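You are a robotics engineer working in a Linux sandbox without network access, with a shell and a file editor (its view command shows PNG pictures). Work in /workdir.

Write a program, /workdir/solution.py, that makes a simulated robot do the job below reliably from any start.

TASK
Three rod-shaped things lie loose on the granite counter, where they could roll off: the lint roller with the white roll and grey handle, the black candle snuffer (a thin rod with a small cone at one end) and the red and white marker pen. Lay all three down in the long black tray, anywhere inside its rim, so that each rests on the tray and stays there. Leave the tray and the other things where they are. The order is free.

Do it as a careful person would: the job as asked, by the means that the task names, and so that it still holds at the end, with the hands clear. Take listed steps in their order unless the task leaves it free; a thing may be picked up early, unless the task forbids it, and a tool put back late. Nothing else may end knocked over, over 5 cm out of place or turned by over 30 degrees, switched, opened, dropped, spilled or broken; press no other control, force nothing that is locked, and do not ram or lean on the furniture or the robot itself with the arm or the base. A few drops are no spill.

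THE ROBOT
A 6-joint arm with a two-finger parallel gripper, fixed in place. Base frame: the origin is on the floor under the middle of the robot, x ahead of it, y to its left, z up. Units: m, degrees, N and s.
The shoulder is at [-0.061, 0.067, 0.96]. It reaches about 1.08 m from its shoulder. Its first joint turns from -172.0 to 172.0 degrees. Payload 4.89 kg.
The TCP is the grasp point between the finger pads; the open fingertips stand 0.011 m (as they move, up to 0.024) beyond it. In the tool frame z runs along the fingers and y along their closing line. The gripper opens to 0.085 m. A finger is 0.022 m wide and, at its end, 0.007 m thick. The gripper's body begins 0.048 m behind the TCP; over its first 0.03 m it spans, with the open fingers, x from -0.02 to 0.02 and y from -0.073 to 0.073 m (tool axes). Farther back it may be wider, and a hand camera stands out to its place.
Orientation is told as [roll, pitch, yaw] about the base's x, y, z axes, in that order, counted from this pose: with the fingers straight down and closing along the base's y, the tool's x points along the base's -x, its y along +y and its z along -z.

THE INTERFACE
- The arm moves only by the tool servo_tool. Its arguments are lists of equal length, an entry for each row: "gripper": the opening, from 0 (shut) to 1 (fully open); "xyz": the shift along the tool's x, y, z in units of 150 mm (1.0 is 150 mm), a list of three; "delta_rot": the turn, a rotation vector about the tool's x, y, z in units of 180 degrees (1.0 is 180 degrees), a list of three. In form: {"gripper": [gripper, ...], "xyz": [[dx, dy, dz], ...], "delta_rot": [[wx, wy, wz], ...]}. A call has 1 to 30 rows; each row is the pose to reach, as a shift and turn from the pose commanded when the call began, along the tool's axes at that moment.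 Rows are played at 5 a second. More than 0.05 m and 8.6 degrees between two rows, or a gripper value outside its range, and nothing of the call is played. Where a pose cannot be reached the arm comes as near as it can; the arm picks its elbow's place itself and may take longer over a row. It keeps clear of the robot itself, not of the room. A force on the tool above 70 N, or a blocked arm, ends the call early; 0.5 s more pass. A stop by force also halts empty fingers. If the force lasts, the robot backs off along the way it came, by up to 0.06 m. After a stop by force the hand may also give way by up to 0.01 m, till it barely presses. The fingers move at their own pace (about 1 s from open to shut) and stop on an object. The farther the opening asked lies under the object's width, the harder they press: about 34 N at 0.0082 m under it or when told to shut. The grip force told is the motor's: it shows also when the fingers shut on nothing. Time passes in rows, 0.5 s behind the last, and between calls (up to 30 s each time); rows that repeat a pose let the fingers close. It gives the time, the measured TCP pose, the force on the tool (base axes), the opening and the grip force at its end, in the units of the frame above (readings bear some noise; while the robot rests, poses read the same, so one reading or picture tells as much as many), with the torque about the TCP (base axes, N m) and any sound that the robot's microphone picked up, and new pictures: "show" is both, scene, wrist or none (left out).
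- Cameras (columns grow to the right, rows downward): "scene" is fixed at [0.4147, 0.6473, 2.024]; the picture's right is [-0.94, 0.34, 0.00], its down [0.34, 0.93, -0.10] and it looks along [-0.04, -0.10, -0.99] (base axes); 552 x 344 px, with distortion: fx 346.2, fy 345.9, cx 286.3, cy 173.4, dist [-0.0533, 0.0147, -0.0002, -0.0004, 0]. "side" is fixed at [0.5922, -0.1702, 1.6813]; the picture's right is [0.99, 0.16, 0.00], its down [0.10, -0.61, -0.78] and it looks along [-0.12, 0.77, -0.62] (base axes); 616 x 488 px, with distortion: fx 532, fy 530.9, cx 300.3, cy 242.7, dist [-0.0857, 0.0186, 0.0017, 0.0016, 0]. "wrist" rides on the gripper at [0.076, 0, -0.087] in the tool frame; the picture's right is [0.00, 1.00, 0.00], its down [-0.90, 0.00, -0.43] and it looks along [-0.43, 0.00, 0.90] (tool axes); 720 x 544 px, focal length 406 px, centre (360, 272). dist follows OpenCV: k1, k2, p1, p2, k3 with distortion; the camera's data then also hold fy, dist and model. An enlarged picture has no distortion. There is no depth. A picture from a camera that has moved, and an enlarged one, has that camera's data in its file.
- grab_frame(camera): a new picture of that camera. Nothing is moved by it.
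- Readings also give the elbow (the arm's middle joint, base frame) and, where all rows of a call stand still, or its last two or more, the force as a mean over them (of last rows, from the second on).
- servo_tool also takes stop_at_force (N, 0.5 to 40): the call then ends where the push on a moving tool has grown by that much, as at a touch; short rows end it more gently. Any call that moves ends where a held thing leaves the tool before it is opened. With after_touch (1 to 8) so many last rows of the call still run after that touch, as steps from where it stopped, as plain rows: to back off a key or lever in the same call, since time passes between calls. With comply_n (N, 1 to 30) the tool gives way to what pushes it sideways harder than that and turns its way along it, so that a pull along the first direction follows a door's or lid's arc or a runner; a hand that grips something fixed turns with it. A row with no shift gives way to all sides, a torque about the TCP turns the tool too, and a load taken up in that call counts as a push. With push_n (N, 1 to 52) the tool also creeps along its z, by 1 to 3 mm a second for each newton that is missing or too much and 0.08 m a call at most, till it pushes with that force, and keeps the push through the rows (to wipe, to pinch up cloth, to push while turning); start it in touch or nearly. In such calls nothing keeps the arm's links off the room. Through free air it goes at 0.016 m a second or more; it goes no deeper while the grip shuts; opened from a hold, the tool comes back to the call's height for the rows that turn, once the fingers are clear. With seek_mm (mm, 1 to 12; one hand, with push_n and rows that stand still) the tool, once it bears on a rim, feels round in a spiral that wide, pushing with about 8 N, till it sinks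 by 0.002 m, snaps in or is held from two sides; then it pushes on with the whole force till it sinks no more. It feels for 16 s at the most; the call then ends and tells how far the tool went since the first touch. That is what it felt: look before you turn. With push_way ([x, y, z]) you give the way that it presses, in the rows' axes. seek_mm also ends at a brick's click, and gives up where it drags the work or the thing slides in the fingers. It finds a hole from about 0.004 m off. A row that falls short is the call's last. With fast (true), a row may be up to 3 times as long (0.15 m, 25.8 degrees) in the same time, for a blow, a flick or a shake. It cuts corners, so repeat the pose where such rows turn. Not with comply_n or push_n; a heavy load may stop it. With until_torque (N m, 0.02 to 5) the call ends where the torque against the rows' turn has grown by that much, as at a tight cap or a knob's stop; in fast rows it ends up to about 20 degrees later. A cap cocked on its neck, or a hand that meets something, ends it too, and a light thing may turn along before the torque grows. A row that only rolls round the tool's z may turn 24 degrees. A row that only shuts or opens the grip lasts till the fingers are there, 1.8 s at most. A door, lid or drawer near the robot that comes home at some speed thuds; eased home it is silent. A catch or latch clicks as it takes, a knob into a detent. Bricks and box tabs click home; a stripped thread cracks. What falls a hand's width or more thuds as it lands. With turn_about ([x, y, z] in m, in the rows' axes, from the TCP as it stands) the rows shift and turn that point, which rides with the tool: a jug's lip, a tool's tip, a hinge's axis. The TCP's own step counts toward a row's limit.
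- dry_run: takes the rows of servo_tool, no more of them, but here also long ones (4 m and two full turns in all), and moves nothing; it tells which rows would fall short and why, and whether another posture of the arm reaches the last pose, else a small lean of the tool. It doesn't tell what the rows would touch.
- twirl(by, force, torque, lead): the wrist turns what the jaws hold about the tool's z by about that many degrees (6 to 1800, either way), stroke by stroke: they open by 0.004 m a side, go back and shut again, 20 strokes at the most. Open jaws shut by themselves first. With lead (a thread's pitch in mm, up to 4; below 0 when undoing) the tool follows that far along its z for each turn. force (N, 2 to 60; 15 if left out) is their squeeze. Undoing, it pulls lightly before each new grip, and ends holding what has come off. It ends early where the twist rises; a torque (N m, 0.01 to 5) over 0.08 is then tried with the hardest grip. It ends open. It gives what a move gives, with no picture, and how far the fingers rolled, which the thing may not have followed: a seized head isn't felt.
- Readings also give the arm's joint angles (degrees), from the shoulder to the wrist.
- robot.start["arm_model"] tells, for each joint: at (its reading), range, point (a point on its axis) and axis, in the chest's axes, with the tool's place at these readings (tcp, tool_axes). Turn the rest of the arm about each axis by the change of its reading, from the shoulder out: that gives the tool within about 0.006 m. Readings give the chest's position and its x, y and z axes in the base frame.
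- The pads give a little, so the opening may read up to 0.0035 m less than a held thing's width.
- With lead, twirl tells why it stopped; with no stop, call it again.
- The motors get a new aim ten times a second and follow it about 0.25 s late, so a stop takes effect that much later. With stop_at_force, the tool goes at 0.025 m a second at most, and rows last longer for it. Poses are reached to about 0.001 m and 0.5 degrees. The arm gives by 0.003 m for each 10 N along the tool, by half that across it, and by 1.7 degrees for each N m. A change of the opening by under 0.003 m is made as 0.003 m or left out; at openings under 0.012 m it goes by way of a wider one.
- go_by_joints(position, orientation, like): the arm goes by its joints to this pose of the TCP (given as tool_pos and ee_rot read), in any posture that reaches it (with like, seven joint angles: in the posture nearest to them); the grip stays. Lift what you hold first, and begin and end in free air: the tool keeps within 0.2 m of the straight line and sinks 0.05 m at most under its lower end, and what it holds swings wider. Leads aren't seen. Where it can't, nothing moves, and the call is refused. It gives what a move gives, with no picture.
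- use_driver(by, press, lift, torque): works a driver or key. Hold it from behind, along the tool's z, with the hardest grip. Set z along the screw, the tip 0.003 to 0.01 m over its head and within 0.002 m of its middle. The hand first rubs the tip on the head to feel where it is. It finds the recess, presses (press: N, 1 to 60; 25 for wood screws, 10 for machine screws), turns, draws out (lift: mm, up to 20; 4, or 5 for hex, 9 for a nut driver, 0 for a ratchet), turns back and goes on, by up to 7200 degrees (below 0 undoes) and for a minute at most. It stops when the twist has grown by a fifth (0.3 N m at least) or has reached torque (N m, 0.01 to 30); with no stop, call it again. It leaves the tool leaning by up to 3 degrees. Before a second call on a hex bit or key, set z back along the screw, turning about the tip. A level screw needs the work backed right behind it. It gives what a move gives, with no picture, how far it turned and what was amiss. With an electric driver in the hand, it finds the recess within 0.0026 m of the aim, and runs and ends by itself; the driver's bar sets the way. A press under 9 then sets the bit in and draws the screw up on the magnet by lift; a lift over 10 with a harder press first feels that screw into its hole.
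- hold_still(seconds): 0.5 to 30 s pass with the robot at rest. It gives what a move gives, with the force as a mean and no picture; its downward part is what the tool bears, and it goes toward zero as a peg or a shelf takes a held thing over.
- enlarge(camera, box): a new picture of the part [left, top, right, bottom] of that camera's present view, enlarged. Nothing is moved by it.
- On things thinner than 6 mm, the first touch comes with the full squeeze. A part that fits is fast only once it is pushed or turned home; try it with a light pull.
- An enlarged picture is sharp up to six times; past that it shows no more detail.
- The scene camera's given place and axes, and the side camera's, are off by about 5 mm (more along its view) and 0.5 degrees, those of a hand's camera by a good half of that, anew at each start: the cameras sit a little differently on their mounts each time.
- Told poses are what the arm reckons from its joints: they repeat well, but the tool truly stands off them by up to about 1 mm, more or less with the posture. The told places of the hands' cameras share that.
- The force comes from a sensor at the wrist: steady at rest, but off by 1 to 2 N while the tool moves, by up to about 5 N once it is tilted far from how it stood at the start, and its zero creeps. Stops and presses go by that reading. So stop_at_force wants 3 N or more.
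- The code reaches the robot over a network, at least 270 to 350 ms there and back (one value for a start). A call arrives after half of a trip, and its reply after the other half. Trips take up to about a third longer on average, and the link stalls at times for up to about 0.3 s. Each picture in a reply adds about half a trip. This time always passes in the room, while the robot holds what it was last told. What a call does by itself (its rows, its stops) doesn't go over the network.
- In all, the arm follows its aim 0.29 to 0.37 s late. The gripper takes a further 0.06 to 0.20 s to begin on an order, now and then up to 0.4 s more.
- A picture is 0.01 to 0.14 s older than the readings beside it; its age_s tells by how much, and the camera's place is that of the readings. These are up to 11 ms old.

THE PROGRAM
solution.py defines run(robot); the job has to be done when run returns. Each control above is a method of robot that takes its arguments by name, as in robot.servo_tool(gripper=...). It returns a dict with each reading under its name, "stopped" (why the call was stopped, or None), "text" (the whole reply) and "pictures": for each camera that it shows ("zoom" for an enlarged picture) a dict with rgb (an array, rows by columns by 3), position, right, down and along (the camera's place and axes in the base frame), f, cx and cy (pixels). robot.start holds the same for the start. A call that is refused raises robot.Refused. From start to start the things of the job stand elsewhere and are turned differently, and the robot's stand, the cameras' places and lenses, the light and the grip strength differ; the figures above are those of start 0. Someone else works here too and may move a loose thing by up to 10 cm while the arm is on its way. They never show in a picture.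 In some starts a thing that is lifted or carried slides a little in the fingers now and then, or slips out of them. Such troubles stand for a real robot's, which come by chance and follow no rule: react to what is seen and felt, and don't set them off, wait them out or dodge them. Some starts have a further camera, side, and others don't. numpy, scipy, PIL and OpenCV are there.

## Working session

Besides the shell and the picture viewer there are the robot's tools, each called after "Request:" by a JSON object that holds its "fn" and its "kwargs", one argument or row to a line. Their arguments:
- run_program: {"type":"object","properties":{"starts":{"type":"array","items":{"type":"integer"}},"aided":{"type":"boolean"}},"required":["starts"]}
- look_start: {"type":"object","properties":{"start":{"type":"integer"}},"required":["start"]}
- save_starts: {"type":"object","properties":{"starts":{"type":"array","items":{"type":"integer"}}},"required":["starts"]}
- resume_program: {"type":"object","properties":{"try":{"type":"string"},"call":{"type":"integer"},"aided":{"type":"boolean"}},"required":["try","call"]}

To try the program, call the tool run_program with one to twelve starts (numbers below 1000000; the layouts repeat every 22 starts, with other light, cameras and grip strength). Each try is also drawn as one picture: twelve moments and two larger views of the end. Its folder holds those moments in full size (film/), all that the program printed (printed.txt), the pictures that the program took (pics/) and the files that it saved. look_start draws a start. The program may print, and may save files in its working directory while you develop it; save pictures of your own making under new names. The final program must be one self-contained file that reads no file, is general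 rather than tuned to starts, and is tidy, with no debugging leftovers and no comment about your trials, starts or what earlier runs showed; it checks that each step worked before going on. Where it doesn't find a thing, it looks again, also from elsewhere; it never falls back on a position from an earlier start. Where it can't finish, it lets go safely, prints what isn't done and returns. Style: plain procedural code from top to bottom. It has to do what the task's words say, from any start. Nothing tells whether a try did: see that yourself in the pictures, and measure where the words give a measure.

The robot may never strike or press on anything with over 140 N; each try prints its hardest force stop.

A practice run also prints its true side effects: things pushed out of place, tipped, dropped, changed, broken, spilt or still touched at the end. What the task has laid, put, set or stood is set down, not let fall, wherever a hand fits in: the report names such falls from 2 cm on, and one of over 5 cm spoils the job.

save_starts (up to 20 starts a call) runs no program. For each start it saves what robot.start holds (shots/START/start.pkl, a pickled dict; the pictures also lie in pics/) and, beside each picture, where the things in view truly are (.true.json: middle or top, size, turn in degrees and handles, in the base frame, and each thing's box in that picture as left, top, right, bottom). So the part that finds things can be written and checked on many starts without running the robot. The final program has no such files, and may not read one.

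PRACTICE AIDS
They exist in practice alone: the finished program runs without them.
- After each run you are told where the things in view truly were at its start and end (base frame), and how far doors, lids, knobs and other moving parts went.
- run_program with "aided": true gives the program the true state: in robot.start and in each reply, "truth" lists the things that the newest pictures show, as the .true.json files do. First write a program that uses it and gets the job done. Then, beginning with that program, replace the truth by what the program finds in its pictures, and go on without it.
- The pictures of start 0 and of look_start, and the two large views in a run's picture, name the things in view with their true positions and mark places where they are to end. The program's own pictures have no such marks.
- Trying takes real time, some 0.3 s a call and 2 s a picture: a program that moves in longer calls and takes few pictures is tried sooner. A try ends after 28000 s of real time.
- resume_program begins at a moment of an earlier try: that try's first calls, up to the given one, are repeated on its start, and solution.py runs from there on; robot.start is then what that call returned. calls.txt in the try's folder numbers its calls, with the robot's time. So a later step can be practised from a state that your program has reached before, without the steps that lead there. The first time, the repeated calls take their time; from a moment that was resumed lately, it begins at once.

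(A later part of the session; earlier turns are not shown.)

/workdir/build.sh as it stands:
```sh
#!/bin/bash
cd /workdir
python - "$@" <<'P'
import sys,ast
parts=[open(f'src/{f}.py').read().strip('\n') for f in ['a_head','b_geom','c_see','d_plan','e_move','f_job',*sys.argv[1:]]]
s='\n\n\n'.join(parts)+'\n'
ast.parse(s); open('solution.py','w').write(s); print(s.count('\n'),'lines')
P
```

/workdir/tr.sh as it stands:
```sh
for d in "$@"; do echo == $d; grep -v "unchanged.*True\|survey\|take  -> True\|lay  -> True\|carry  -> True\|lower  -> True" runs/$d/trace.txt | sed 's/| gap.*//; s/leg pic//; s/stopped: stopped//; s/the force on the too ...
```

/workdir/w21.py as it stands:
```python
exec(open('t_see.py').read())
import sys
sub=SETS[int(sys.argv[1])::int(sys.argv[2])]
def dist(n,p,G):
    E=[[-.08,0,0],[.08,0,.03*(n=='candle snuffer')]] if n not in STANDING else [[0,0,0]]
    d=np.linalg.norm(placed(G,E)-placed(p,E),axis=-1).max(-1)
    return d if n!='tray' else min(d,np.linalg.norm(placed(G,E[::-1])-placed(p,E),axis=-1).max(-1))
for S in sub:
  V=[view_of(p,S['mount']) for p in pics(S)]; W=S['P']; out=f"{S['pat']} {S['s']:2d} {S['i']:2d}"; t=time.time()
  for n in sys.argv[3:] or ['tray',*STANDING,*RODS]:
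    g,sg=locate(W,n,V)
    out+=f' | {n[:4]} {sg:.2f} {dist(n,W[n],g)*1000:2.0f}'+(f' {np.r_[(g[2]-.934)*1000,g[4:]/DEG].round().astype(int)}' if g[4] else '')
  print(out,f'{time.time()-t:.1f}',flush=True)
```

```bash
cd /workdir && export OMP_NUM_THREADS=1 OPENBLAS_NUM_THREADS=1 && ./build.sh x_log && (timeout 550 python w21.py 0 2 > v/w21a.txt 2>&1 & timeout 550 python w21.py 1 2 > v/w21b.txt 2>&1; wait); cat v/w21a.txt v/w21b.txt | cut -c1-200
```

```text
1238 lines
007 22  0 | tray 0.65  2 | cook 0.47  0 | peng 0.43  3 | mark 0.75  3 | cand 0.65  2 [ 28 -13   0] | lint 0.76  1 6.6
007 23  0 | tray 0.62  2 | cook 0.47  0 | peng 0.40  2 | mark 0.77  2 | cand 0.64  0 [ 28 -13   0] | lint 0.69  2 6.6
007 24  0 | tray 0.63  3 | cook 0.52  2 | peng 0.39  3 | mark 0.72  1 | cand 0.62  3 [ 28 -13   0] | lint 0.75  2 6.4
007 25  0 | tray 0.65  1 | cook 0.50  1 | peng 0.38  2 | mark 0.70  2 | cand 0.62  1 [ 28 -13   0] | lint 0.56  1 15.4
007 25 15 | tray 0.63  1 | cook 0.54  1 | peng 0.39  1 | mark 0.70  1 | cand 0.64  1 [ 28 -13   0] | lint 0.56  1 6.9
007 25 36 | tray 0.62  2 | cook 0.53  1 | peng 0.40  1 | mark 0.69  4 | cand 0.63  1 [ 28 -13   0] | lint 0.64  1 6.2
007 26  0 | tray 0.61  1 | cook 0.54  1 | peng 0.41  3 | mark 0.71  3 | cand 0.60  1 [ 28 -13   0] | lint 0.75  1 6.4
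007 27  0 | tray 0.65  2 | cook 0.54  2 | peng 0.42  3 | mark 0.78  2 | cand 0.65  2 [ 28 -13   0] | lint 0.62  2 6.2
007 28  0 | tray 0.58  2 | cook 0.46  1 | peng 0.37  1 | mark 0.68  4 | cand 0.61  2 [ 28 -13   0] | lint 0.56  2 16.5
007 29  0 | tray 0.63  2 | cook 0.46  1 | peng 0.39  3 | mark 0.76  2 | cand 0.64  2 [ 28 -13   0] | lint 0.71  2 6.4
007 30  0 | tray 0.65  2 | cook 0.53  1 | peng 0.39  2 | mark 0.75  2 | cand 0.63  1 [ 28 -13   0] | lint 0.68  2 8.2
007 31  0 | tray 0.65  2 | cook 0.49  1 | peng 0.42  2 | mark 0.78  3 | cand 0.66  1 [ 28 -13   0] | lint 0.69  1 7.2
007 31 26 | tray 0.59  1 | cook 0.44  1 | peng 0.41  2 | mark 0.78  5 | cand 0.67  1 [ 28 -13   0] | lint 0.71  2 7.4
007 32  0 | tray 0.63  3 | cook 0.48  1 | peng 0.42  2 | mark 0.70  2 | cand 0.63  1 [ 28 -13   0] | lint 0.68  3 6.7
007 33  0 | tray 0.59  3 | cook 0.56  1 | peng 0.39  2 | mark 0.68  2 | cand 0.72  1 [ 28 -13   0] | lint 0.55  2 10.1
007 33 28 | tray 0.57  3 | cook 0.57  1 | peng 0.39  1 | mark 0.64  2 | cand 0.52  1 [ 32 -13   0] | lint 0.67  1 17.1
008  0 10 | tray 0.64  2 | cook 0.52  1 | peng 0.44  2 | mark 0.76  2 | cand 0.63  1 [ 28 -13   0] | lint 0.74  2 7.1
008  0 30 | tray 0.60  2 | cook 0.52  0 | peng 0.42  2 | mark 0.67  3 | cand 0.58 17 [38  6 80] | lint 0.65  1 9.1
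008  1  7 | tray 0.65  2 | cook 0.50  1 | peng 0.43  3 | mark 0.76  2 | cand 0.69  2 [ 28 -13   0] | lint 0.68  3 6.4
008  1 27 | tray 0.66  2 | cook 0.50  1 | peng 0.42  3 | mark 0.82  2 | cand 0.58 33 [  12   13 -125] | lint 0.67  2 16.0
008  2 10 | tray 0.65  2 | cook 0.55  1 | peng 0.42  2 | mark 0.78  3 | cand 0.67  1 [ 28 -13   0] | lint 0.76  2 6.8
008  2 30 | tray 0.64  2 | cook 0.56  2 | peng 0.44  2 | mark 0.74  2 | cand 0.66  8 [32 -9  5] | lint 0.74  1 6.5
008  3  6 | tray 0.62  2 | cook 0.54  2 | peng 0.38  2 | mark 0.68  2 | cand 0.61  2 [ 28 -13   0] | lint 0.55  2 7.7
008  3 26 | tray 0.61  3 | cook 0.54  3 | peng 0.38  2 | mark 0.70  1 | cand 0.61  2 [ 28 -13   0] | lint 0.57  2 15.5
008  4  0 | tray 0.58  2 | cook 0.45  0 | peng 0.38  3 | mark 0.68  2 | cand 0.61  1 [ 28 -13   0] | lint 0.70  2 6.4
008  4 20 | tray 0.55  2 | cook 0.46  1 | peng 0.38  2 | mark 0.67  2 | cand 0.60  1 [ 28 -13   0] | lint 0.68  1 6.6
008  5  0 | tray 0.65  2 | cook 0.60  0 | peng 0.43  3 | mark 0.79  2 | cand 0.65  1 [ 28 -13   0] | lint 0.60  2 7.4
008  5 20 | tray 0.60  2 | cook 0.56  0 | peng 0.46  4 | mark 0.76  2 | cand 0.64  1 [ 28 -13   0] | lint 0.69  2 6.9
008  6  0 | tray 0.62  0 | cook 0.55  1 | peng 0.40  1 | mark 0.77  2 | cand 0.66  1 [ 28 -13   0] | lint 0.63  2 8.1
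008  6 20 | tray 0.60  1 | cook 0.53  1 | peng 0.43  1 | mark 0.77  3 | cand 0.65  1 [ 28 -13   0] | lint 0.74  2 6.7
008  7  0 | tray 0.64  2 | cook 0.57  1 | peng 0.39  1 | mark 0.78  5 | cand 0.64  2 [ 28 -13   0] | lint 0.74  2 5.7
008  7 20 | tray 0.61  2 | cook 0.54  1 | peng 0.40  1 | mark 0.78  5 | cand 0.68  1 [ 28 -13   0] | lint 0.64  2 6.3
007 22 20 | tray 0.61  3 | cook 0.52  1 | peng 0.42  2 | mark 0.69  3 | cand 0.64  1 [ 32 -13   0] | lint 0.70  1 6.6
007 23 20 | tray 0.65  1 | cook 0.47  1 | peng 0.40  2 | mark 0.75  3 | cand 0.66  1 [ 32 -13   0] | lint 0.71  1 6.6
007 24 20 | tray 0.60  2 | cook 0.53  1 | peng 0.40  3 | mark 0.71  2 | cand 0.63  2 [ 32 -13   0] | lint 0.65  5 7.3
007 25  7 | tray 0.63  2 | cook 0.52  1 | peng 0.38  1 | mark 0.68  2 | cand 0.62  1 [ 28 -13   0] | lint 0.54  2 18.1
007 25 23 | tray 0.62  2 | cook 0.54  1 | peng 0.38  2 | mark 0.69  4 | cand 0.63  1 [ 28 -13   0] | lint 0.54  2 10.5
007 25 51 | tray 0.61  3 | cook 0.54  1 | peng 0.39  1 | mark 0.61  3 | cand 0.58  1 [ 32 -13   0] | lint 0.61  1 6.5
007 26 20 | tray 0.55  1 | cook 0.47  2 | peng 0.39  2 | mark 0.73  3 | cand 0.63  2 [ 32 -13   0] | lint 0.68  1 7.5
007 27 20 | tray 0.60  1 | cook 0.55  2 | peng 0.42  2 | mark 0.76  4 | cand 0.66  2 [ 32 -13   0] | lint 0.72  2 6.5
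007 28 20 | tray 0.52  2 | cook 0.46  1 | peng 0.38  2 | mark 0.65  5 | cand 0.61  2 [ 32 -13   0] | lint 0.60  2 6.2
007 29 20 | tray 0.65  3 | cook 0.54  1 | peng 0.39  2 | mark 0.69  2 | cand 0.62  1 [ 32 -13   0] | lint 0.74  1 8.2
007 30 20 | tray 0.64  2 | cook 0.55  0 | peng 0.37  2 | mark 0.71  2 | cand 0.64  2 [ 32 -13   0] | lint 0.71  2 7.2
007 31  8 | tray 0.62  2 | cook 0.44  1 | peng 0.39  2 | mark 0.79  2 | cand 0.66  1 [ 28 -13   0] | lint 0.70  2 7.3
007 31 36 | tray 0.61  2 | cook 0.45  1 | peng 0.39  3 | mark 0.80  5 | cand 0.64  1 [ 32 -13   0] | lint 0.72  2 8.5
007 32 20 | tray 0.66  2 | cook 0.52  1 | peng 0.40  2 | mark 0.70  5 | cand 0.60  4 [ 32 -13   0] | lint 0.74  2 6.6
007 33 13 | tray 0.59  3 | cook 0.55  1 | peng 0.38  1 | mark 0.63  2 | cand 0.71  1 [ 28 -13   0] | lint 0.57  2 6.4
008  0  0 | tray 0.63  2 | cook 0.53  1 | peng 0.42  2 | mark 0.74  3 | cand 0.62  1 [ 28 -13   0] | lint 0.75  1 6.2
008  0 20 | tray 0.63  2 | cook 0.50  1 | peng 0.43  2 | mark 0.74  2 | cand 0.65  1 [ 28 -13   0] | lint 0.68  1 6.4
008  1  0 | tray 0.65  1 | cook 0.51  2 | peng 0.41  3 | mark 0.78  1 | cand 0.66  1 [ 28 -13   0] | lint 0.68  2 7.0
008  1 17 | tray 0.68  1 | cook 0.49  2 | peng 0.40  3 | mark 0.81  2 | cand 0.66  2 [ 28 -13   0] | lint 0.68  3 6.7
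008  2  0 | tray 0.65  2 | cook 0.55  2 | peng 0.43  2 | mark 0.78  3 | cand 0.65  1 [ 28 -13   0] | lint 0.76  2 6.5
008  2 20 | tray 0.68  2 | cook 0.55  2 | peng 0.42  3 | mark 0.78  3 | cand 0.66  1 [ 28 -13   0] | lint 0.73  1 6.5
008  3  0 | tray 0.63  2 | cook 0.58  2 | peng 0.40  2 | mark 0.69  2 | cand 0.57  2 [ 28 -13   0] | lint 0.54  2 19.6
008  3 16 | tray 0.62  2 | cook 0.53  2 | peng 0.39  2 | mark 0.69  2 | cand 0.60  2 [ 28 -13   0] | lint 0.55  2 7.6
008  3 36 | tray 0.61  1 | cook 0.58  3 | peng 0.40  2 | mark 0.66  2 | cand 0.69  4 [ 25  -8 -62] | lint 0.58  2 7.6
008  4 10 | tray 0.59  2 | cook 0.47  1 | peng 0.38  2 | mark 0.67  3 | cand 0.60  1 [ 28 -13   0] | lint 0.71  2 6.3
008  4 30 | tray 0.49  2 | cook 0.44  1 | peng 0.39  2 | mark 0.67  2 | cand 0.58  3 [ 39 -19   3] | lint 0.68  1 7.3
008  5 10 | tray 0.66  2 | cook 0.54  0 | peng 0.43  3 | mark 0.76  2 | cand 0.62  1 [ 28 -13   0] | lint 0.61  2 6.2
008  5 30 | tray 0.61  2 | cook 0.56  0 | peng 0.44  3 | mark 0.76  1 | cand 0.61  2 [ 32 -13   0] | lint 0.68  2 8.0
008  6 10 | tray 0.63  1 | cook 0.54  1 | peng 0.42  1 | mark 0.77  2 [23 -9  0] | cand 0.64  1 [ 28 -13   0] | lint 0.65  2 6.7
008  6 30 | tray 0.61  0 | cook 0.54  1 | peng 0.42  1 | mark 0.76  2 | cand 0.61  7 [23 -2 77] | lint 0.74  2 6.9
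008  7 10 | tray 0.61  3 | cook 0.57  1 | peng 0.42  1 | mark 0.78  4 | cand 0.67  1 [ 28 -13   0] | lint 0.75  2 6.5
008  7 30 | tray 0.60  2 | cook 0.56  1 | peng 0.40  1 | mark 0.75  5 | cand 0.69  9 [17 -4 87] | lint 0.65  2 8.9
```

Request:
{"fn": "run_program", "kwargs": {
  "starts": [3,9,19,31,33,25]
}}

```text
start 3: the program ran to its end; ended at 356 s after 176 calls; force stops 0; side effects: none; picture: runs/014_start3/film.png
truly, at the start (base frame, m): candle snuffer middle [0.382, 0.695, 0.956], turned 129.0 degrees; black tray top [0.643, 0.605, 0.938], turned -138.0 degrees; lint roller middle [0.541, 0.835, 0.96], turned -136.0 degrees; marker pen middle [0.554, 0.684, 0.943], turned -113.0 degrees
truly, at the end (base frame, m): candle snuffer middle [0.669, 0.669, 0.96], turned 40.0 degrees; black tray top [0.643, 0.605, 0.938], turned -137.0 degrees; lint roller middle [0.599, 0.566, 0.964], turned -132.0 degrees; marker pen middle [0.73, 0.664, 0.947], turned -132.0 degrees; pottery penguin middle [0.751, 0.518, 0.994], turned -75.0 degrees; long black tray middle [0.643, 0.605, 0.945], turned -137.0 degrees
The marker pen lies in the tray.
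The candle snuffer lies in the tray.
The lint roller lies in the tray.

start 9: the program ran to its end; ended at 278 s after 151 calls; force stops 0; side effects: none; picture: runs/014_start9/film.png
truly, at the start (base frame, m): candle snuffer middle [0.36, 0.687, 0.956], turned -45.0 degrees; black tray top [0.711, 0.35, 0.938], turned -45.0 degrees; lint roller middle [0.519, 0.626, 0.96], turned 46.0 degrees; marker pen middle [0.576, 0.577, 0.943], turned 26.0 degrees; long black tray middle [0.711, 0.35, 0.945], turned -45.0 degrees; pottery penguin middle [0.767, 0.432, 0.994], turned -75.0 degrees
truly, at the end (base frame, m): candle snuffer middle [0.777, 0.328, 0.96], turned -48.0 degrees; black tray top [0.711, 0.35, 0.938], turned -45.0 degrees; lint roller middle [0.669, 0.392, 0.964], turned 138.0 degrees; marker pen middle [0.774, 0.264, 0.948], turned -39.0 degrees; long black tray middle [0.711, 0.35, 0.945], turned -45.0 degrees; pottery penguin middle [0.767, 0.432, 0.994], turned -75.0 degrees
The marker pen lies in the tray.
The candle snuffer lies in the tray.
The lint roller lies in the tray.

start 19: the program ran to its end; ended at 422 s after 225 calls; force stops 0; side effects: none; picture: runs/014_start19/film.png
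truly, at the start (base frame, m): candle snuffer middle [0.399, 0.789, 0.956], turned -45.0 degrees; black tray top [0.75, 0.453, 0.938], turned -45.0 degrees; lint roller middle [0.542, 0.802, 0.96], turned -45.0 degrees; marker pen middle [0.623, 0.678, 0.943], turned 58.0 degrees
truly, at the end (base frame, m): candle snuffer middle [0.814, 0.432, 0.96], turned -47.0 degrees; black tray top [0.75, 0.452, 0.938], turned -45.0 degrees; lint roller middle [0.711, 0.497, 0.964], turned 138.0 degrees; marker pen middle [0.812, 0.365, 0.947], turned -38.0 degrees; long black tray middle [0.75, 0.452, 0.945], turned -45.0 degrees; pottery penguin middle [0.805, 0.535, 0.994], turned -75.0 degrees
The marker pen lies in the tray.
The candle snuffer lies in the tray.
The lint roller lies in the tray.

start 31: the program ran to its end; ended at 574 s after 274 calls; force stops 0; side effects: none; picture: runs/014_start31/film.png
truly, at the start (base frame, m): candle snuffer middle [0.36, 0.687, 0.956], turned -45.0 degrees; black tray top [0.711, 0.35, 0.938], turned -45.0 degrees; lint roller middle [0.519, 0.626, 0.96], turned 46.0 degrees; marker pen middle [0.576, 0.577, 0.943], turned 26.0 degrees; cookie tin lid middle [0.35, 0.781, 1.155], turned -45.0 degrees; tall cookie tin middle [0.35, 0.781, 1.048], turned -45.0 degrees
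truly, at the end (base frame, m): candle snuffer middle [0.777, 0.328, 0.96], turned -47.0 degrees; black tray top [0.711, 0.35, 0.938], turned -45.0 degrees; lint roller middle [0.67, 0.392, 0.964], turned 138.0 degrees; marker pen middle [0.773, 0.263, 0.948], turned -39.0 degrees; long black tray middle [0.711, 0.35, 0.945], turned -45.0 degrees; pottery penguin middle [0.767, 0.432, 0.994], turned -75.0 degrees
The marker pen lies in the tray.
The candle snuffer lies in the tray.
The lint roller lies in the tray.

start 33: the program ran to its end; ended at 325 s after 174 calls; force stops 0; side effects: none; picture: runs/014_start33/film.png
truly, at the start (base frame, m): candle snuffer middle [0.506, 0.662, 0.956], turned -127.0 degrees; black tray top [0.822, 0.309, 0.938], turned -45.0 degrees; lint roller middle [0.718, 0.652, 0.96], turned -132.0 degrees; marker pen middle [0.596, 0.496, 0.943], turned -173.0 degrees
truly, at the end (base frame, m): candle snuffer middle [0.823, 0.266, 0.96], turned -42.0 degrees; black tray top [0.822, 0.309, 0.938], turned -45.0 degrees; lint roller middle [0.783, 0.352, 0.964], turned 133.0 degrees; marker pen middle [0.912, 0.25, 0.947], turned 129.0 degrees; long black tray middle [0.822, 0.309, 0.945], turned -45.0 degrees; pottery penguin middle [0.878, 0.392, 0.994], turned -75.0 degrees
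The marker pen lies in the tray.
The candle snuffer lies in the tray.
The lint roller lies in the tray.

start 25: the program ran to its end; ended at 270 s after 141 calls; force stops 0; side effects: none; picture: runs/014_start25/film.png
truly, at the start (base frame, m): candle snuffer middle [0.382, 0.695, 0.956], turned 129.0 degrees; black tray top [0.643, 0.605, 0.938], turned -138.0 degrees; lint roller middle [0.541, 0.835, 0.96], turned -136.0 degrees; marker pen middle [0.554, 0.684, 0.943], turned -113.0 degrees
truly, at the end (base frame, m): candle snuffer middle [0.708, 0.623, 0.96], turned 45.0 degrees; black tray top [0.643, 0.605, 0.938], turned -138.0 degrees; lint roller middle [0.599, 0.566, 0.964], turned -140.0 degrees; marker pen middle [0.708, 0.691, 0.947], turned -143.0 degrees; pottery penguin middle [0.751, 0.518, 0.994], turned -75.0 degrees; long black tray middle [0.643, 0.605, 0.945], turned -138.0 degrees
The marker pen lies in the tray.
The candle snuffer lies in the tray.
The lint roller lies in the tray.
```

```bash
cd /workdir && python summ.py 014; ./tr.sh 014_start3 014_start19 014_start31
```

```text
== runs/014_start3
      stopped: stopped in row 12: the force on the tool changed by as much  [0.7, -0.6, 1.4] short by [ 0.0008  0.0001 -0.0135]
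      stopped: stopped in row 4: the held thing left the tool; the commande [0.8, 0.3, -0.8] short by [-0.0004 -0.      0.0001]
      stopped: stopped in row 12: the force on the tool changed by as much  [0.6, 0.3, 0.9] short by [ 0.      0.0001 -0.0116]
      stopped: stopped in row 5: the held thing left the tool; the commande [0.3, -0.5, -0.1] short by [ 0.     -0.0005 -0.0006]
      stopped: stopped in row 12: the force on the tool changed by as much  [-0.2, -0.4, 0.9] short by [-0.0003  0.0003 -0.0127]
   surveys 4 min scores {'cook': 0.52, 'peng': 0.38, 'tray': 0.62, 'mark': 0.64, 'cand': 0.54, 'lint': 0.55} margins 0.08 0.09
== runs/014_start9
      stopped: stopped in row 11: the force on the tool changed by as much  [0.4, 0.1, 1.2] short by [-0.0003 -0.     -0.0126]
      stopped: stopped in row 12: the force on the tool changed by as much  [-0.5, 0.3, 0.9] short by [ 0.0002 -0.0002 -0.0127]
      stopped: stopped in row 12: the force on the tool changed by as much  [0.3, -0.6, 0.0] short by [ 0.001  -0.0001 -0.0127]
   surveys 2 min scores {'cook': 0.45, 'peng': 0.42, 'tray': 0.62, 'mark': 0.77, 'cand': 0.65, 'lint': 0.74} margins 0.02 0.08
== runs/014_start19
      stopped: stopped in row 13: the force on the tool changed by as much  [-0.5, 0.4, 1.8] short by [-0.0001  0.0004 -0.0125]
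      stopped: stopped in row 17: the force on the tool changed by as much  [-0.5, 0.0, -0.4] short by [ 0.001  -0.0001 -0.0081]
  [181.4] unchanged lint roller -> False pic 48 cook 0.20/0.20 peng 0.20/0.20 tray 0.20/0.23 mark 0.20/0.20 cand 0.20/0.20 lint 0.08/0.34 
      stopped: stopped in row 6: the held thing left the tool; the commande [-2.3, -0.3, -0.6] short by [0.0006 0.0003 0.0002]
      stopped: stopped in row 5: the held thing left the tool; the commande [-0.3, -1.3, 6.6] short by [-0.0001  0.0003 -0.0071]
      stopped: stopped in row 11: the force on the tool changed by as much  [0.1, 0.0, 0.4] short by [-0.0002 -0.0002 -0.0124]
   surveys 5 min scores {'cook': 0.41, 'peng': 0.39, 'tray': 0.56, 'mark': 0.65, 'cand': 0.56, 'lint': 0.65} margins 0.02 0.07
== runs/014_start25
      stopped: stopped in row 2: the held thing left the tool; the commande [0.8, -0.5, 0.5] short by [0. 0. 0.]
      stopped: stopped in row 13: the force on the tool changed by as much  [0.2, 0.5, 0.3] short by [ 0.0001 -0.0008 -0.0118]
      stopped: stopped in row 11: the force on the tool changed by as much  [-0.3, 0.0, 0.2] short by [-0.0003  0.     -0.0137]
      stopped: stopped in row 11: the force on the tool changed by as much  [0.0, 0.2, -0.5] short by [-0.0001 -0.0009 -0.0121]
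   surveys 3 min scores {'cook': 0.51, 'peng': 0.37, 'tray': 0.62, 'mark': 0.58, 'cand': 0.59, 'lint': 0.55} margins 0.11 0.09
== runs/014_start31
      stopped: stopped in row 13: the force on the tool changed by as much  [0.5, -0.5, 0.5] short by [ 0.0004 -0.0002 -0.0121]
      stopped: stopped in row 20: the force on the tool changed by as much  [-0.1, 0.0, -0.2] short by [-0.0001  0.0004 -0.0072]
      stopped: stopped in row 12: the force on the tool changed by as much  [0.8, 0.8, 0.4] short by [ 0.0001 -0.0001 -0.0119]
      stopped: stopped in row 5: the held thing left the tool; the commande [0.5, -0.8, 7.2] short by [-0.0004  0.0007 -0.0084]
      stopped: stopped in row 5: the held thing left the tool; the commande [0.0, 0.1, 9.9] short by [-0.0003  0.0002 -0.0079]
      stopped: stopped in row 5: the held thing left the tool; the commande [-1.0, 0.2, 0.8] short by [-0.0001 -0.0001 -0.0004]
      stopped: stopped in row 4: the held thing left the tool; the commande [0.1, 0.1, -0.6] short by [-0.0001  0.0002  0.0007]
  [376.6] put_back  -> None 
 [426.3] survey  -> pics 80-88 cook [-281.  123.    0.] [0. 0. 0.]; peng [262. 172.   0.] [0. 0. 0.]; tray [279.  74.   0.] [-0.  0.  0.]; mark [384.  57.  13.] [6. 0. 0.]; cand [342. 105.  32.] [ -3. -13.   0.]; lint [ 63. 109.  31.] [121.   3.   0.] scores cook 0.44 peng 0.38 tray 0.54 mark 0.79 cand 0.65 lint 0.68 lint 0.69 
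      stopped: stopped in row 7: the force on the tool changed by as much a [0.6, 0.5, 1.4] short by [-0.0001  0.0002 -0.0121]
      stopped: stopped in row 5: the force on the tool changed by as much a [0.6, 0.6, 0.6] short by [-0.0001  0.0002 -0.0321]
  [472.1] set_down  -> False 
      stopped: stopped in row 3: the force on the tool changed by as much a [0.3, 0.3, 1.1] short by [ 0.      0.     -0.0121]
      stopped: stopped in row 5: the force on the tool changed by as much a [0.4, -0.1, 0.7] short by [ 0.      0.     -0.0321]
   [475.4] set_down  -> False 
  [475.4] put_back  -> None 
      stopped: stopped in row 12: the force on the tool changed by as much  [0.8, -0.9, 1.1] short by [-0.0003  0.     -0.0121]
   surveys 7 min scores {'cook': 0.44, 'peng': 0.38, 'tray': 0.54, 'mark': 0.77, 'cand': 0.6, 'lint': 0.67} margins 0.04 0.08
== runs/014_start33
      stopped: stopped in row 19: the force on the tool changed by as much  [0.5, 1.8, 1.7] short by [ 0.0045  0.0002 -0.0155]
      stopped: stopped in row 14: the force on the tool changed by as much  [0.9, 1.6, 1.1] short by [-0.     -0.     -0.0116]
      stopped: stopped in row 14: the force on the tool changed by as much  [1.3, 0.2, 1.7] short by [ 0.0005  0.0001 -0.0103]
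      stopped: stopped in row 10: the force on the tool changed by as much  [0.6, 1.0, -0.1] short by [ 0.     -0.0003 -0.015 ]
   surveys 3 min scores {'cook': 0.57, 'peng': 0.37, 'tray': 0.57, 'mark': 0.58, 'cand': 0.57, 'lint': 0.54} margins 0.06 0.09
== 014_start3
 [20.3] next_plan  -> marker pen c=10.5 grip [ 0.      3.1416  0.     -0.5236  0.0215] gap 0.036 pose [ 0.5491  0.6739  0.9616  1.
0 0 0 0 0 3 
       in row 12: force  [0.7, -0.6, 1.4] short by [ 0.0008  0.0001 -0.0135]
  [78.9] set_down  -> True 
 [85.2] next_plan  -> candle snuffer c=6.4 grip [ 0.015   0.      0.     -0.3491  0.0059] gap 0.022 pose [ 0.3726  0.7057  0.9709 
0 
       in row 4: the held thing left the tool; the commande [0.8, 0.3, -0.8] short by [-0.0004 -0.      0.0001]
  [108.0] carry  -> False 
 [114.8] lay  -> False 
 [134.8] next_plan  -> candle snuffer c=7.0 grip [ 0.015   0.      0.     -0.3491  0.0059] gap 0.022 pose [ 0.3748  0.7071  0.9709
9 0 0 0 0 0 3 3 9 6 9 6 0 0 6 
       in row 12: force  [0.6, 0.3, 0.9] short by [ 0.      0.0001 -0.0116]
  [215.8] set_down  -> True 
 [222.4] next_plan  -> lint roller c=5.2 grip [ 0.03    3.1416  0.     -0.3491  0.0017] gap 0.071 pose [ 0.5171  0.815   0.9611  0
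0 
       in row 5: the held thing left the tool; the commande [0.3, -0.5, -0.1] short by [ 0.     -0.0005 -0.0006]
  [243.8] carry  -> False 
 [250.6] lay  -> False 
 [270.0] next_plan  -> lint roller c=5.3 grip [ 0.03    3.1416  0.2443 -0.3491  0.0062] gap 0.071 pose [ 0.5274  0.8243  0.9652  0
0 -36 0 0 0 0 0 0 0 0 
       in row 12: force  [-0.2, -0.4, 0.9] short by [-0.0003  0.0003 -0.0127]
  [328.8] set_down  -> True 
 [335.3] next_plan  -> None 
 [355.3] next_plan  -> None 
== 014_start19
 [19.5] next_plan  -> marker pen c=9.3 grip [-0.018   0.      0.     -0.1745  0.0181] gap 0.036 pose [ 0.6088  0.6597  0.9609  1.0
0 0 0 0 0 3 0 0 3 0 -3 0 3 -3 
       in row 13: force  [-0.5, 0.4, 1.8] short by [-0.0001  0.0004 -0.0125]
  [86.7] set_down  -> True 
 [93.1] next_plan  -> candle snuffer c=5.4 grip [ 0.015   3.1416 -0.1222  0.      0.0059] gap 0.022 pose [ 0.4076  0.7772  0.9712 
0 0 0 -3 0 0 0 -3 -6 -3 0 3 3 -3 -3 -3 
       in row 17: force  [-0.5, 0.0, -0.4] short by [ 0.001  -0.0001 -0.0081]
  [159.9] set_down  -> True 
 [166.5] next_plan  -> lint roller c=3.2 grip [ 0.03    3.1416 -0.3665  0.      0.0068] gap 0.071 pose [ 0.5599  0.7778  0.9658  2
  [181.4] unchanged lint roller -> False pic 48 cook 0.20/0.20 peng 0.20/0.20 tray 0.20/0.23 mark 0.20/0.20 cand 0.20/0.20 lint 0.
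 [187.7] take  -> False 
 [207.8] next_plan  -> lint roller c=6.5 grip [ 0.03    3.1416 -0.4887 -0.5236  0.0164] gap 0.071 pose [ 0.6198  0.8401  0.972   2
0 0 0 0 0 0 0 0 0 0 
       in row 6: the held thing left the tool; the commande [-2.3, -0.3, -0.6] short by [0.0006 0.0003 0.0002]
  [262.0] carry  -> False 
 [268.4] lay  -> False 
 [287.3] next_plan  -> lint roller c=3.3 grip [ 0.05    0.     -0.1222  0.      0.0017] gap 0.071 pose [ 0.5926  0.6587  0.9612  3
       in row 5: the held thing left the tool; the commande [-0.3, -1.3, 6.6] short by [-0.0001  0.0003 -0.0071]
  [315.1] carry  -> False 
 [322.1] lay  -> False 
 [343.0] next_plan  -> lint roller c=3.3 grip [ 0.05    0.     -0.1222  0.      0.0017] gap 0.071 pose [ 0.5871  0.6569  0.9612  3
0 0 0 0 0 0 0 0 
       in row 11: force  [0.1, 0.0, 0.4] short by [-0.0002 -0.0002 -0.0124]
  [394.6] set_down  -> True 
 [400.1] next_plan  -> None 
 [421.1] next_plan  -> None 
== 014_start31
 [20.4] next_plan  -> marker pen c=7.7 grip [0.     0.     0.2443 0.     0.0209] gap 0.036 pose [0.5762 0.5738 0.9632 0.4661 0.244
0 0 0 0 0 0 0 0 0 0 0 0 0 0 
       in row 13: force  [0.5, -0.5, 0.5] short by [ 0.0004 -0.0002 -0.0121]
  [90.5] set_down  -> True 
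 [96.8] next_plan  -> candle snuffer c=5.0 grip [ 0.015   3.1416 -0.1222  0.      0.0059] gap 0.022 pose [ 0.3693  0.6755  0.9712 
       in row 20: force  [-0.1, 0.0, -0.2] short by [-0.0001  0.0004 -0.0072]
 [125.4] take  -> False 
 [146.6] next_plan  -> candle snuffer c=7.3 grip [0.035  0.     0.2443 0.3491 0.0059] gap 0.022 pose [ 0.3449  0.7034  0.9751 -0.7
3 3 6 0 0 3 3 6 0 0 3 3 6 0 6 3 3 
       in row 12: force  [0.8, 0.8, 0.4] short by [ 0.0001 -0.0001 -0.0119]
  [225.5] set_down  -> True 
 [232.1] next_plan  -> lint roller c=2.3 grip [ 0.03    0.      0.     -0.1745  0.0017] gap 0.071 pose [ 0.5392  0.6482  0.9612  0
0 0 
       in row 5: the held thing left the tool; the commande [0.5, -0.8, 7.2] short by [-0.0004  0.0007 -0.0084]
  [263.7] carry  -> False 
 [271.1] lay  -> False 
 [290.4] next_plan  -> lint roller c=2.2 grip [ 0.03    0.      0.     -0.1745  0.0017] gap 0.071 pose [ 0.566   0.6055  0.9612  1
       in row 5: the held thing left the tool; the commande [0.0, 0.1, 9.9] short by [-0.0003  0.0002 -0.0079]
  [317.6] carry  -> False 
 [324.7] lay  -> False 
 [343.8] next_plan  -> lint roller c=2.3 grip [ 0.03    0.      0.     -0.1745  0.0017] gap 0.071 pose [ 0.5705  0.6108  0.9612  0
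0 0 
       in row 5: the held thing left the tool; the commande [-1.0, 0.2, 0.8] short by [-0.0001 -0.0001 -0.0004]
  [375.2] carry  -> False 
       in row 4: the held thing left the tool; the commande [0.1, 0.1, -0.6] short by [-0.0001  0.0002  0.0007]
   [376.6] carry  -> False 
  [376.6] put_back  -> None 
 [383.5] lay  -> False 
 [426.3] next_plan  -> lint roller c=2.6 grip [ 0.03    0.     -0.1222 -0.1745  0.0017] gap 0.071 pose [ 0.5888  0.5576  0.9651  1
0 21 0 0 33 -3 9 
       in row 7: force a [0.6, 0.5, 1.4] short by [-0.0001  0.0002 -0.0121]
       in row 5: force a [0.6, 0.6, 0.6] short by [-0.0001  0.0002 -0.0321]
   [472.1] lower  -> False 
  [472.1] set_down  -> False 
   [472.1] carry  -> False 
       in row 3: force a [0.3, 0.3, 1.1] short by [ 0.      0.     -0.0121]
       in row 5: force a [0.4, -0.1, 0.7] short by [ 0.      0.     -0.0321]
    [475.4] lower  -> False 
   [475.4] set_down  -> False 
  [475.4] put_back  -> None 
 [481.6] lay  -> False 
 [502.3] next_plan  -> lint roller c=2.9 grip [0.03   0.     0.     0.     0.0017] gap 0.062 pose [0.6444 0.4175 0.9652 2.4396 0. 
0 0 
       in row 12: force  [0.8, -0.9, 1.1] short by [-0.0003  0.     -0.0121]
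  [544.5] set_down  -> True 
 [550.9] next_plan  -> None 
 [572.9] next_plan  -> None 
```

View /workdir/runs/014_start31/film.png

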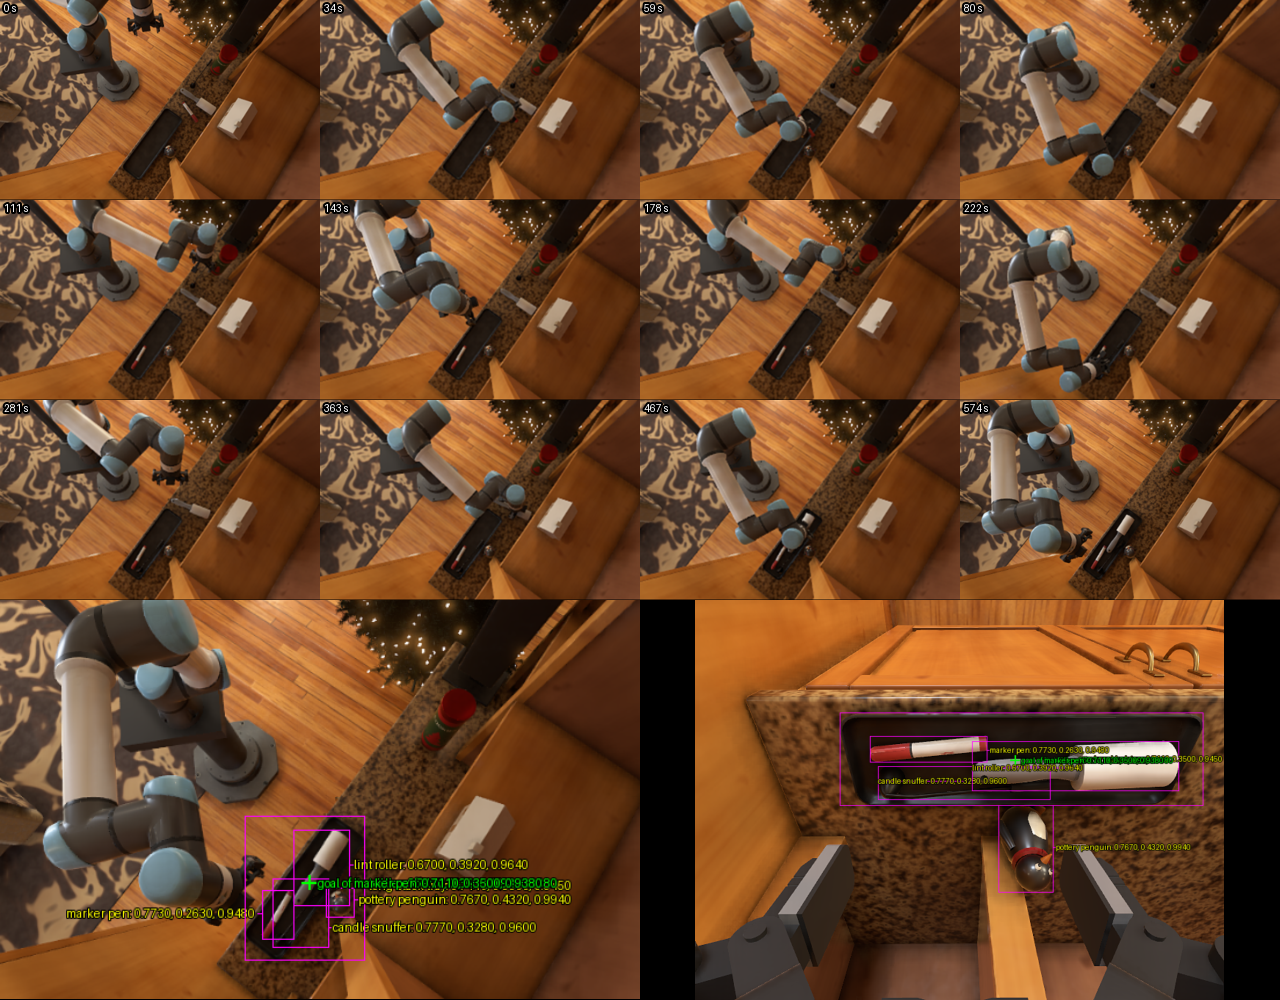

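```bash
cd /workdir && grep -n "" runs/014_start31/trace.txt | sed -n 40,125p | cut -c1-230; cat rl.py
```

```text
40:        leg pic 37 cand n 96 dx -4 dz 8 turn 6 best 0.68 gain 0.00 
41:        leg pic 38 cand n 96 dx 0 dz 2 turn 0 best 0.63 gain 0.00 
42:        leg pic 39 cand n 96 dx 0 dz 0 turn 0 best 0.72 gain 0.00 
43:        leg pic 40 cand n 96 dx -2 dz 4 turn 3 best 0.65 gain 0.00 
44:        leg pic 41 cand n 96 dx -2 dz 2 turn 3 best 0.75 gain 0.00 
45:        leg pic 42 cand n 96 dx -4 dz 8 turn 6 best 0.79 gain 0.00 
46:        leg pic 43 cand n 96 dx 0 dz 4 turn 0 best 0.65 gain 0.00 
47:        leg pic 44 cand n 96 dx 0 dz 0 turn 0 best 0.69 gain 0.00 
48:        leg pic 45 cand n 96 dx -2 dz 12 turn 3 best 0.64 gain 0.00 
49:        leg pic 46 cand n 96 dx -2 dz 6 turn 3 best 0.62 gain 0.00 
50:        leg pic 47 cand n 96 dx -4 dz 10 turn 6 best 0.72 gain 0.00 
51:        leg pic 48 cand n 96 dx 0 dz 2 turn 0 best 0.68 gain 0.00 
52:        leg pic 49 cand n 96 dx -4 dz 8 turn 6 best 0.70 gain 0.00 
53:        leg pic 50 cand n 96 dx -2 dz 2 turn 3 best 0.64 gain 0.00 
54:        leg pic 51 cand n 96 dx -2 dz 4 turn 3 best 0.60 gain 0.00 
55:  [217.7] carry  -> True | gap 0.0047 F [0.4, 1.2, -0.8] z 1.0155 cpu 3.4
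56:  [217.7] unchanged tray -> True pic 52 cook 0.20/0.20 peng 0.41/0.40 tray 0.34/0.34 | gap 0.0047 F [0.4, 1.2, -0.8] z 1.0155 cpu 0.3
57:      stopped: stopped in row 12: the force on the tool changed by as much  [0.8, 0.8, 0.4] short by [ 0.0001 -0.0001 -0.0119]
58:   [225.5] lower  -> True | gap 0.0047 F [0.8, 0.8, 0.4] z 0.979 cpu 0.0
59:  [225.5] set_down  -> True | gap 0.0047 F [0.8, 0.8, 0.4] z 0.979 cpu 0.0
60:  [232.1] unchanged candle snuffer -> True pic 53 cook 0.20/0.20 peng 0.40/0.41 tray 0.47/0.47 mark 0.57/0.58 cand 0.53/0.48 lint 0.20/0.20 | gap 0.085 F [0.1, 1.9, -0.5] z 1.0289 cpu 0.4
61: [232.1] lay  -> True | gap 0.085 F [0.1, 1.9, -0.5] z 1.0289 cpu 4.2
62: [232.1] next_plan  -> lint roller c=2.3 grip [ 0.03    0.      0.     -0.1745  0.0017] gap 0.071 pose [ 0.5392  0.6482  0.9612  0.8069  0.     -0.1745] slot [-0.0581  0.    ] h 0.041 | gap 0.085 F [0.1, 1.9, -0.5] z 1.0289 cpu
63:  [243.9] unchanged lint roller -> True pic 54 cook 0.20/0.20 peng 0.20/0.21 tray 0.27/0.30 mark 0.20/0.20 cand 0.20/0.25 lint 0.56/0.56 | gap 0.085 F [-0.3, -0.7, -0.3] z 1.0474 cpu 0.5
64:  [251.8] unchanged lint roller -> True pic 55 cook 0.20/0.20 peng 0.20/0.20 tray 0.20/0.23 mark 0.20/0.20 cand 0.20/0.20 lint 0.41/0.41 | gap 0.0714 F [-0.4, 0.3, -0.2] z 0.9614 cpu 0.4
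65:  [254.5] unchanged lint roller -> True pic 56 cook 0.20/0.20 peng 0.20/0.20 tray 0.20/0.23 mark 0.20/0.20 cand 0.20/0.20 lint 0.35/0.35 | gap 0.0511 F [-0.7, 0.0, 0.0] z 0.9615 cpu 0.5
66: [254.5] take  -> True | gap 0.0511 F [-0.7, 0.0, 0.0] z 0.9615 cpu 1.6
67:        leg pic 58 lint n 135 dx 0 dz 0 turn 0 best 0.68 gain 0.00 
68:        leg pic 59 lint n 135 dx 0 dz 0 turn 0 best 0.69 gain 0.00 
69:      stopped: stopped in row 5: the held thing left the tool; the commande [0.5, -0.8, 7.2] short by [-0.0004  0.0007 -0.0084]
70:  [263.7] carry  -> False | gap 0.0 F [0.5, -0.8, 7.2] z 1.0103 cpu 0.4
71: [271.1] lay  -> False | gap 0.0846 F [-0.3, 0.6, -0.9] z 1.0939 cpu 0.4
72: [290.4] survey  -> pics 60-65 cook [-280.  123.    0.] [0. 0. 0.]; peng [262. 174.   0.] [0. 0. 0.]; tray [280.  75.   0.] [0. 0. 0.]; mark [384.  57.  13.] [6. 0. 0.]; cand [342. 105.  32.] [ -3. -13.   0.]; lint [  4. 123.  
73: [290.4] next_plan  -> lint roller c=2.2 grip [ 0.03    0.      0.     -0.1745  0.0017] gap 0.071 pose [ 0.566   0.6055  0.9612  1.0287  0.     -0.1745] slot [-0.0581 -0.    ] h 0.041 | gap 0.0846 F [-0.6, 0.5, -0.3] z 1.1936 c
74:  [302.4] unchanged lint roller -> True pic 65 cook 0.20/0.21 peng 0.20/0.20 tray 0.34/0.34 mark 0.20/0.20 cand 0.20/0.26 lint 0.54/0.54 | gap 0.0846 F [0.3, -0.4, -0.4] z 1.0507 cpu 0.4
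75:  [310.1] unchanged lint roller -> True pic 66 cook 0.20/0.20 peng 0.20/0.20 tray 0.22/0.27 mark 0.20/0.20 cand 0.20/0.20 lint 0.40/0.41 | gap 0.071 F [-0.1, 0.5, -0.1] z 0.9614 cpu 0.5
76:  [313.5] unchanged lint roller -> True pic 67 cook 0.20/0.21 peng 0.20/0.20 tray 0.21/0.26 mark 0.20/0.20 cand 0.20/0.20 lint 0.36/0.36 | gap 0.0511 F [-0.1, 0.5, 0.2] z 0.9616 cpu 0.4
77: [313.5] take  -> True | gap 0.0511 F [-0.1, 0.5, 0.2] z 0.9616 cpu 1.6
78:      stopped: stopped in row 5: the held thing left the tool; the commande [0.0, 0.1, 9.9] short by [-0.0003  0.0002 -0.0079]
79:  [317.6] carry  -> False | gap 0.0 F [0.0, 0.1, 9.9] z 1.01 cpu 0.0
80: [324.7] lay  -> False | gap 0.0846 F [-0.3, 0.1, -0.8] z 1.0925 cpu 0.0
81: [343.8] survey  -> pics 69-74 cook [-280.  122.    0.] [0. 0. 0.]; peng [262. 173.   0.] [0. 0. 0.]; tray [280.  74.   0.] [0. 0. 0.]; mark [384.  57.  13.] [6. 0. 0.]; cand [342. 105.  32.] [ -3. -13.   0.]; lint [  2. 129.  
82: [343.8] next_plan  -> lint roller c=2.3 grip [ 0.03    0.      0.     -0.1745  0.0017] gap 0.071 pose [ 0.5705  0.6108  0.9612  0.9567  0.     -0.1745] slot [-0.0581 -0.    ] h 0.041 | gap 0.0846 F [-0.1, -0.8, -0.4] z 1.1944 
83:  [355.2] unchanged lint roller -> True pic 74 cook 0.20/0.20 peng 0.20/0.20 tray 0.32/0.34 mark 0.20/0.20 cand 0.20/0.25 lint 0.54/0.54 | gap 0.0846 F [0.4, 0.0, -0.3] z 1.0491 cpu 0.4
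84:  [362.9] unchanged lint roller -> True pic 75 cook 0.20/0.20 peng 0.20/0.20 tray 0.21/0.25 mark 0.20/0.20 cand 0.20/0.20 lint 0.41/0.41 | gap 0.071 F [-0.1, -0.2, -0.4] z 0.9615 cpu 0.5
85:  [366.2] unchanged lint roller -> True pic 76 cook 0.20/0.20 peng 0.20/0.20 tray 0.21/0.25 mark 0.20/0.20 cand 0.20/0.20 lint 0.39/0.40 | gap 0.0511 F [0.0, -0.1, -0.1] z 0.9617 cpu 0.5
86: [366.2] take  -> True | gap 0.0511 F [0.0, -0.1, -0.1] z 0.9617 cpu 1.6
87:        leg pic 78 lint n 134 dx 0 dz 0 turn 0 best 0.46 gain 0.00 
88:        leg pic 79 lint n 134 dx 0 dz 4 turn 0 best 0.40 gain 0.00 
89:      stopped: stopped in row 5: the held thing left the tool; the commande [-1.0, 0.2, 0.8] short by [-0.0001 -0.0001 -0.0004]
90:  [375.2] carry  -> False | gap 0.0382 F [-1.0, 0.2, 0.8] z 1.0022 cpu 0.5
91:      stopped: stopped in row 4: the held thing left the tool; the commande [0.1, 0.1, -0.6] short by [-0.0001  0.0002  0.0007]
92:   [376.6] carry  -> False | gap 0.0 F [0.1, 0.1, -0.6] z 1.0165 cpu 0.0
93:  [376.6] put_back  -> None | gap 0.0 F [0.1, 0.1, -0.6] z 1.0165 cpu 0.0
94: [383.5] lay  -> False | gap 0.085 F [-0.3, -0.3, -1.0] z 1.1053 cpu 0.5
95: [426.3] survey  -> pics 80-88 cook [-281.  123.    0.] [0. 0. 0.]; peng [262. 172.   0.] [0. 0. 0.]; tray [279.  74.   0.] [-0.  0.  0.]; mark [384.  57.  13.] [6. 0. 0.]; cand [342. 105.  32.] [ -3. -13.   0.]; lint [ 63. 109
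96: [426.3] next_plan  -> lint roller c=2.6 grip [ 0.03    0.     -0.1222 -0.1745  0.0017] gap 0.071 pose [ 0.5888  0.5576  0.9651  1.3359 -0.1222 -0.1745] slot [-0.0581 -0.    ] h 0.040 | gap 0.085 F [-0.2, -0.9, -0.3] z 1.1315 c
97:  [435.4] unchanged lint roller -> True pic 88 cook 0.20/0.20 peng 0.20/0.23 tray 0.29/0.30 mark 0.20/0.24 cand 0.20/0.28 lint 0.53/0.53 | gap 0.085 F [-0.2, -0.4, 0.0] z 1.0533 cpu 0.5
98:  [443.2] unchanged lint roller -> True pic 89 cook 0.20/0.20 peng 0.20/0.21 tray 0.24/0.26 mark 0.20/0.20 cand 0.20/0.23 lint 0.43/0.43 | gap 0.0714 F [-0.8, -0.6, -0.3] z 0.9654 cpu 0.5
99:  [446.1] unchanged lint roller -> True pic 90 cook 0.20/0.20 peng 0.20/0.21 tray 0.23/0.25 mark 0.20/0.20 cand 0.20/0.23 lint 0.39/0.39 | gap 0.0515 F [-1.1, -0.4, -0.3] z 0.9656 cpu 0.6
100: [446.1] take  -> True | gap 0.0515 F [-1.1, -0.4, -0.3] z 0.9656 cpu 1.9
101:        leg pic 92 lint n 136 dx 0 dz 0 turn 0 best 0.42 gain 0.00 
102:        leg pic 93 lint n 136 dx 8 dz 12 turn 21 best 0.19 gain 0.06 
103:        leg pic 94 lint n 136 dx 2 dz 12 turn 0 best 0.22 gain 0.00 
104:        leg pic 95 lint n 136 dx 4 dz 12 turn 0 best 0.17 gain 0.00 
105:        leg pic 96 lint n 136 dx 8 dz 12 turn 33 best 0.14 gain 0.01 
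106:        leg pic 97 lint n 136 dx 2 dz 12 turn -3 best 0.15 gain 0.00 
107:        leg pic 98 lint n 136 dx 6 dz 12 turn 9 best 0.16 gain 0.01 
108:  [466.6] carry  -> True | gap 0.0515 F [0.7, 1.0, -1.4] z 1.0008 cpu 1.8
109:  [466.6] unchanged tray -> True pic 99 cook 0.20/0.20 peng 0.22/0.22 tray 0.34/0.35 | gap 0.0515 F [0.7, 1.0, -1.4] z 1.0008 cpu 0.3
110:      stopped: stopped in row 7: the force on the tool changed by as much a [0.6, 0.5, 1.4] short by [-0.0001  0.0002 -0.0121]
111:      stopped: stopped in row 5: the force on the tool changed by as much a [0.6, 0.6, 0.6] short by [-0.0001  0.0002 -0.0321]
112:   [472.1] lower  -> False | gap 0.0515 F [0.6, 0.6, 0.6] z 0.9852 cpu 0.0
113:  [472.1] set_down  -> False | gap 0.0515 F [0.6, 0.6, 0.6] z 0.9852 cpu 0.0
114:   [472.1] carry  -> False | gap 0.0515 F [0.6, 0.6, 0.6] z 0.9852 cpu 0.0
115:      stopped: stopped in row 3: the force on the tool changed by as much a [0.3, 0.3, 1.1] short by [ 0.      0.     -0.0121]
116:      stopped: stopped in row 5: the force on the tool changed by as much a [0.4, -0.1, 0.7] short by [ 0.      0.     -0.0321]
117:    [475.4] lower  -> False | gap 0.0515 F [0.4, -0.1, 0.7] z 0.9852 cpu 0.0
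118:   [475.4] set_down  -> False | gap 0.0515 F [0.4, -0.1, 0.7] z 0.9852 cpu 0.0
119:  [475.4] put_back  -> None | gap 0.0515 F [0.4, -0.1, 0.7] z 0.9852 cpu 0.0
120: [481.6] lay  -> False | gap 0.0846 F [1.0, 1.1, -0.3] z 1.073 cpu 2.1
121: [502.3] survey  -> pics 100-105 cook [-280.  123.    0.] [0. 0. 0.]; peng [262. 173.   0.] [0. 0. 0.]; tray [280.  74.   0.] [0. 0. 0.]; mark [384.  57.  13.] [6. 0. 0.]; cand [342. 105.  32.] [ -3. -13.   0.]; lint [215.  77
122: [502.3] next_plan  -> lint roller c=2.9 grip [0.03   0.     0.     0.     0.0017] gap 0.062 pose [0.6444 0.4175 0.9652 2.4396 0.     0.    ] slot [-0.0581 -0.    ] h 0.037 | gap 0.0846 F [0.2, -0.1, -0.6] z 1.1938 cpu 0.3
123:  [519.6] unchanged lint roller -> True pic 105 cook 0.20/0.20 peng 0.31/0.31 tray 0.39/0.41 mark 0.20/0.25 cand 0.30/0.31 lint 0.50/0.50 | gap 0.0846 F [-0.2, -0.7, -0.4] z 1.0547 cpu 0.5
124:  [527.4] unchanged lint roller -> True pic 106 cook 0.20/0.20 peng 0.21/0.23 tray 0.31/0.31 mark 0.20/0.24 cand 0.27/0.32 lint 0.39/0.39 | gap 0.062 F [-0.4, -0.5, 0.3] z 0.9651 cpu 0.5
125:  [530.7] unchanged lint roller -> True pic 107 cook 0.20/0.20 peng 0.21/0.23 tray 0.32/0.32 mark 0.20/0.25 cand 0.27/0.31 lint 0.38/0.38 | gap 0.0511 F [0.6, -0.1, 2.6] z 0.9654 cpu 0.5
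exec(open('t_see.py').read())
exec(''.join(open(f'src/{f}.py').read() for f in ('d_plan','e_move','f_job')))
import sys,glob
def runlog(d):
    D=pickle.load(open(glob.glob(f'runs/{d}/log.pkl')[0],'rb'))
    for e in D['log']: e['pic']['rgb']=cv2.imdecode(e['pic']['rgb'],1)
    return D['log'],D['mount'],D['world']
def cf(w,p): c=w['counter']; return f"{(local(c,p[:3])*1000).round()} {(np.r_[wrap(p[3]-c[3]),p[4],wrap(p[5])]/DEG).round()}"
```

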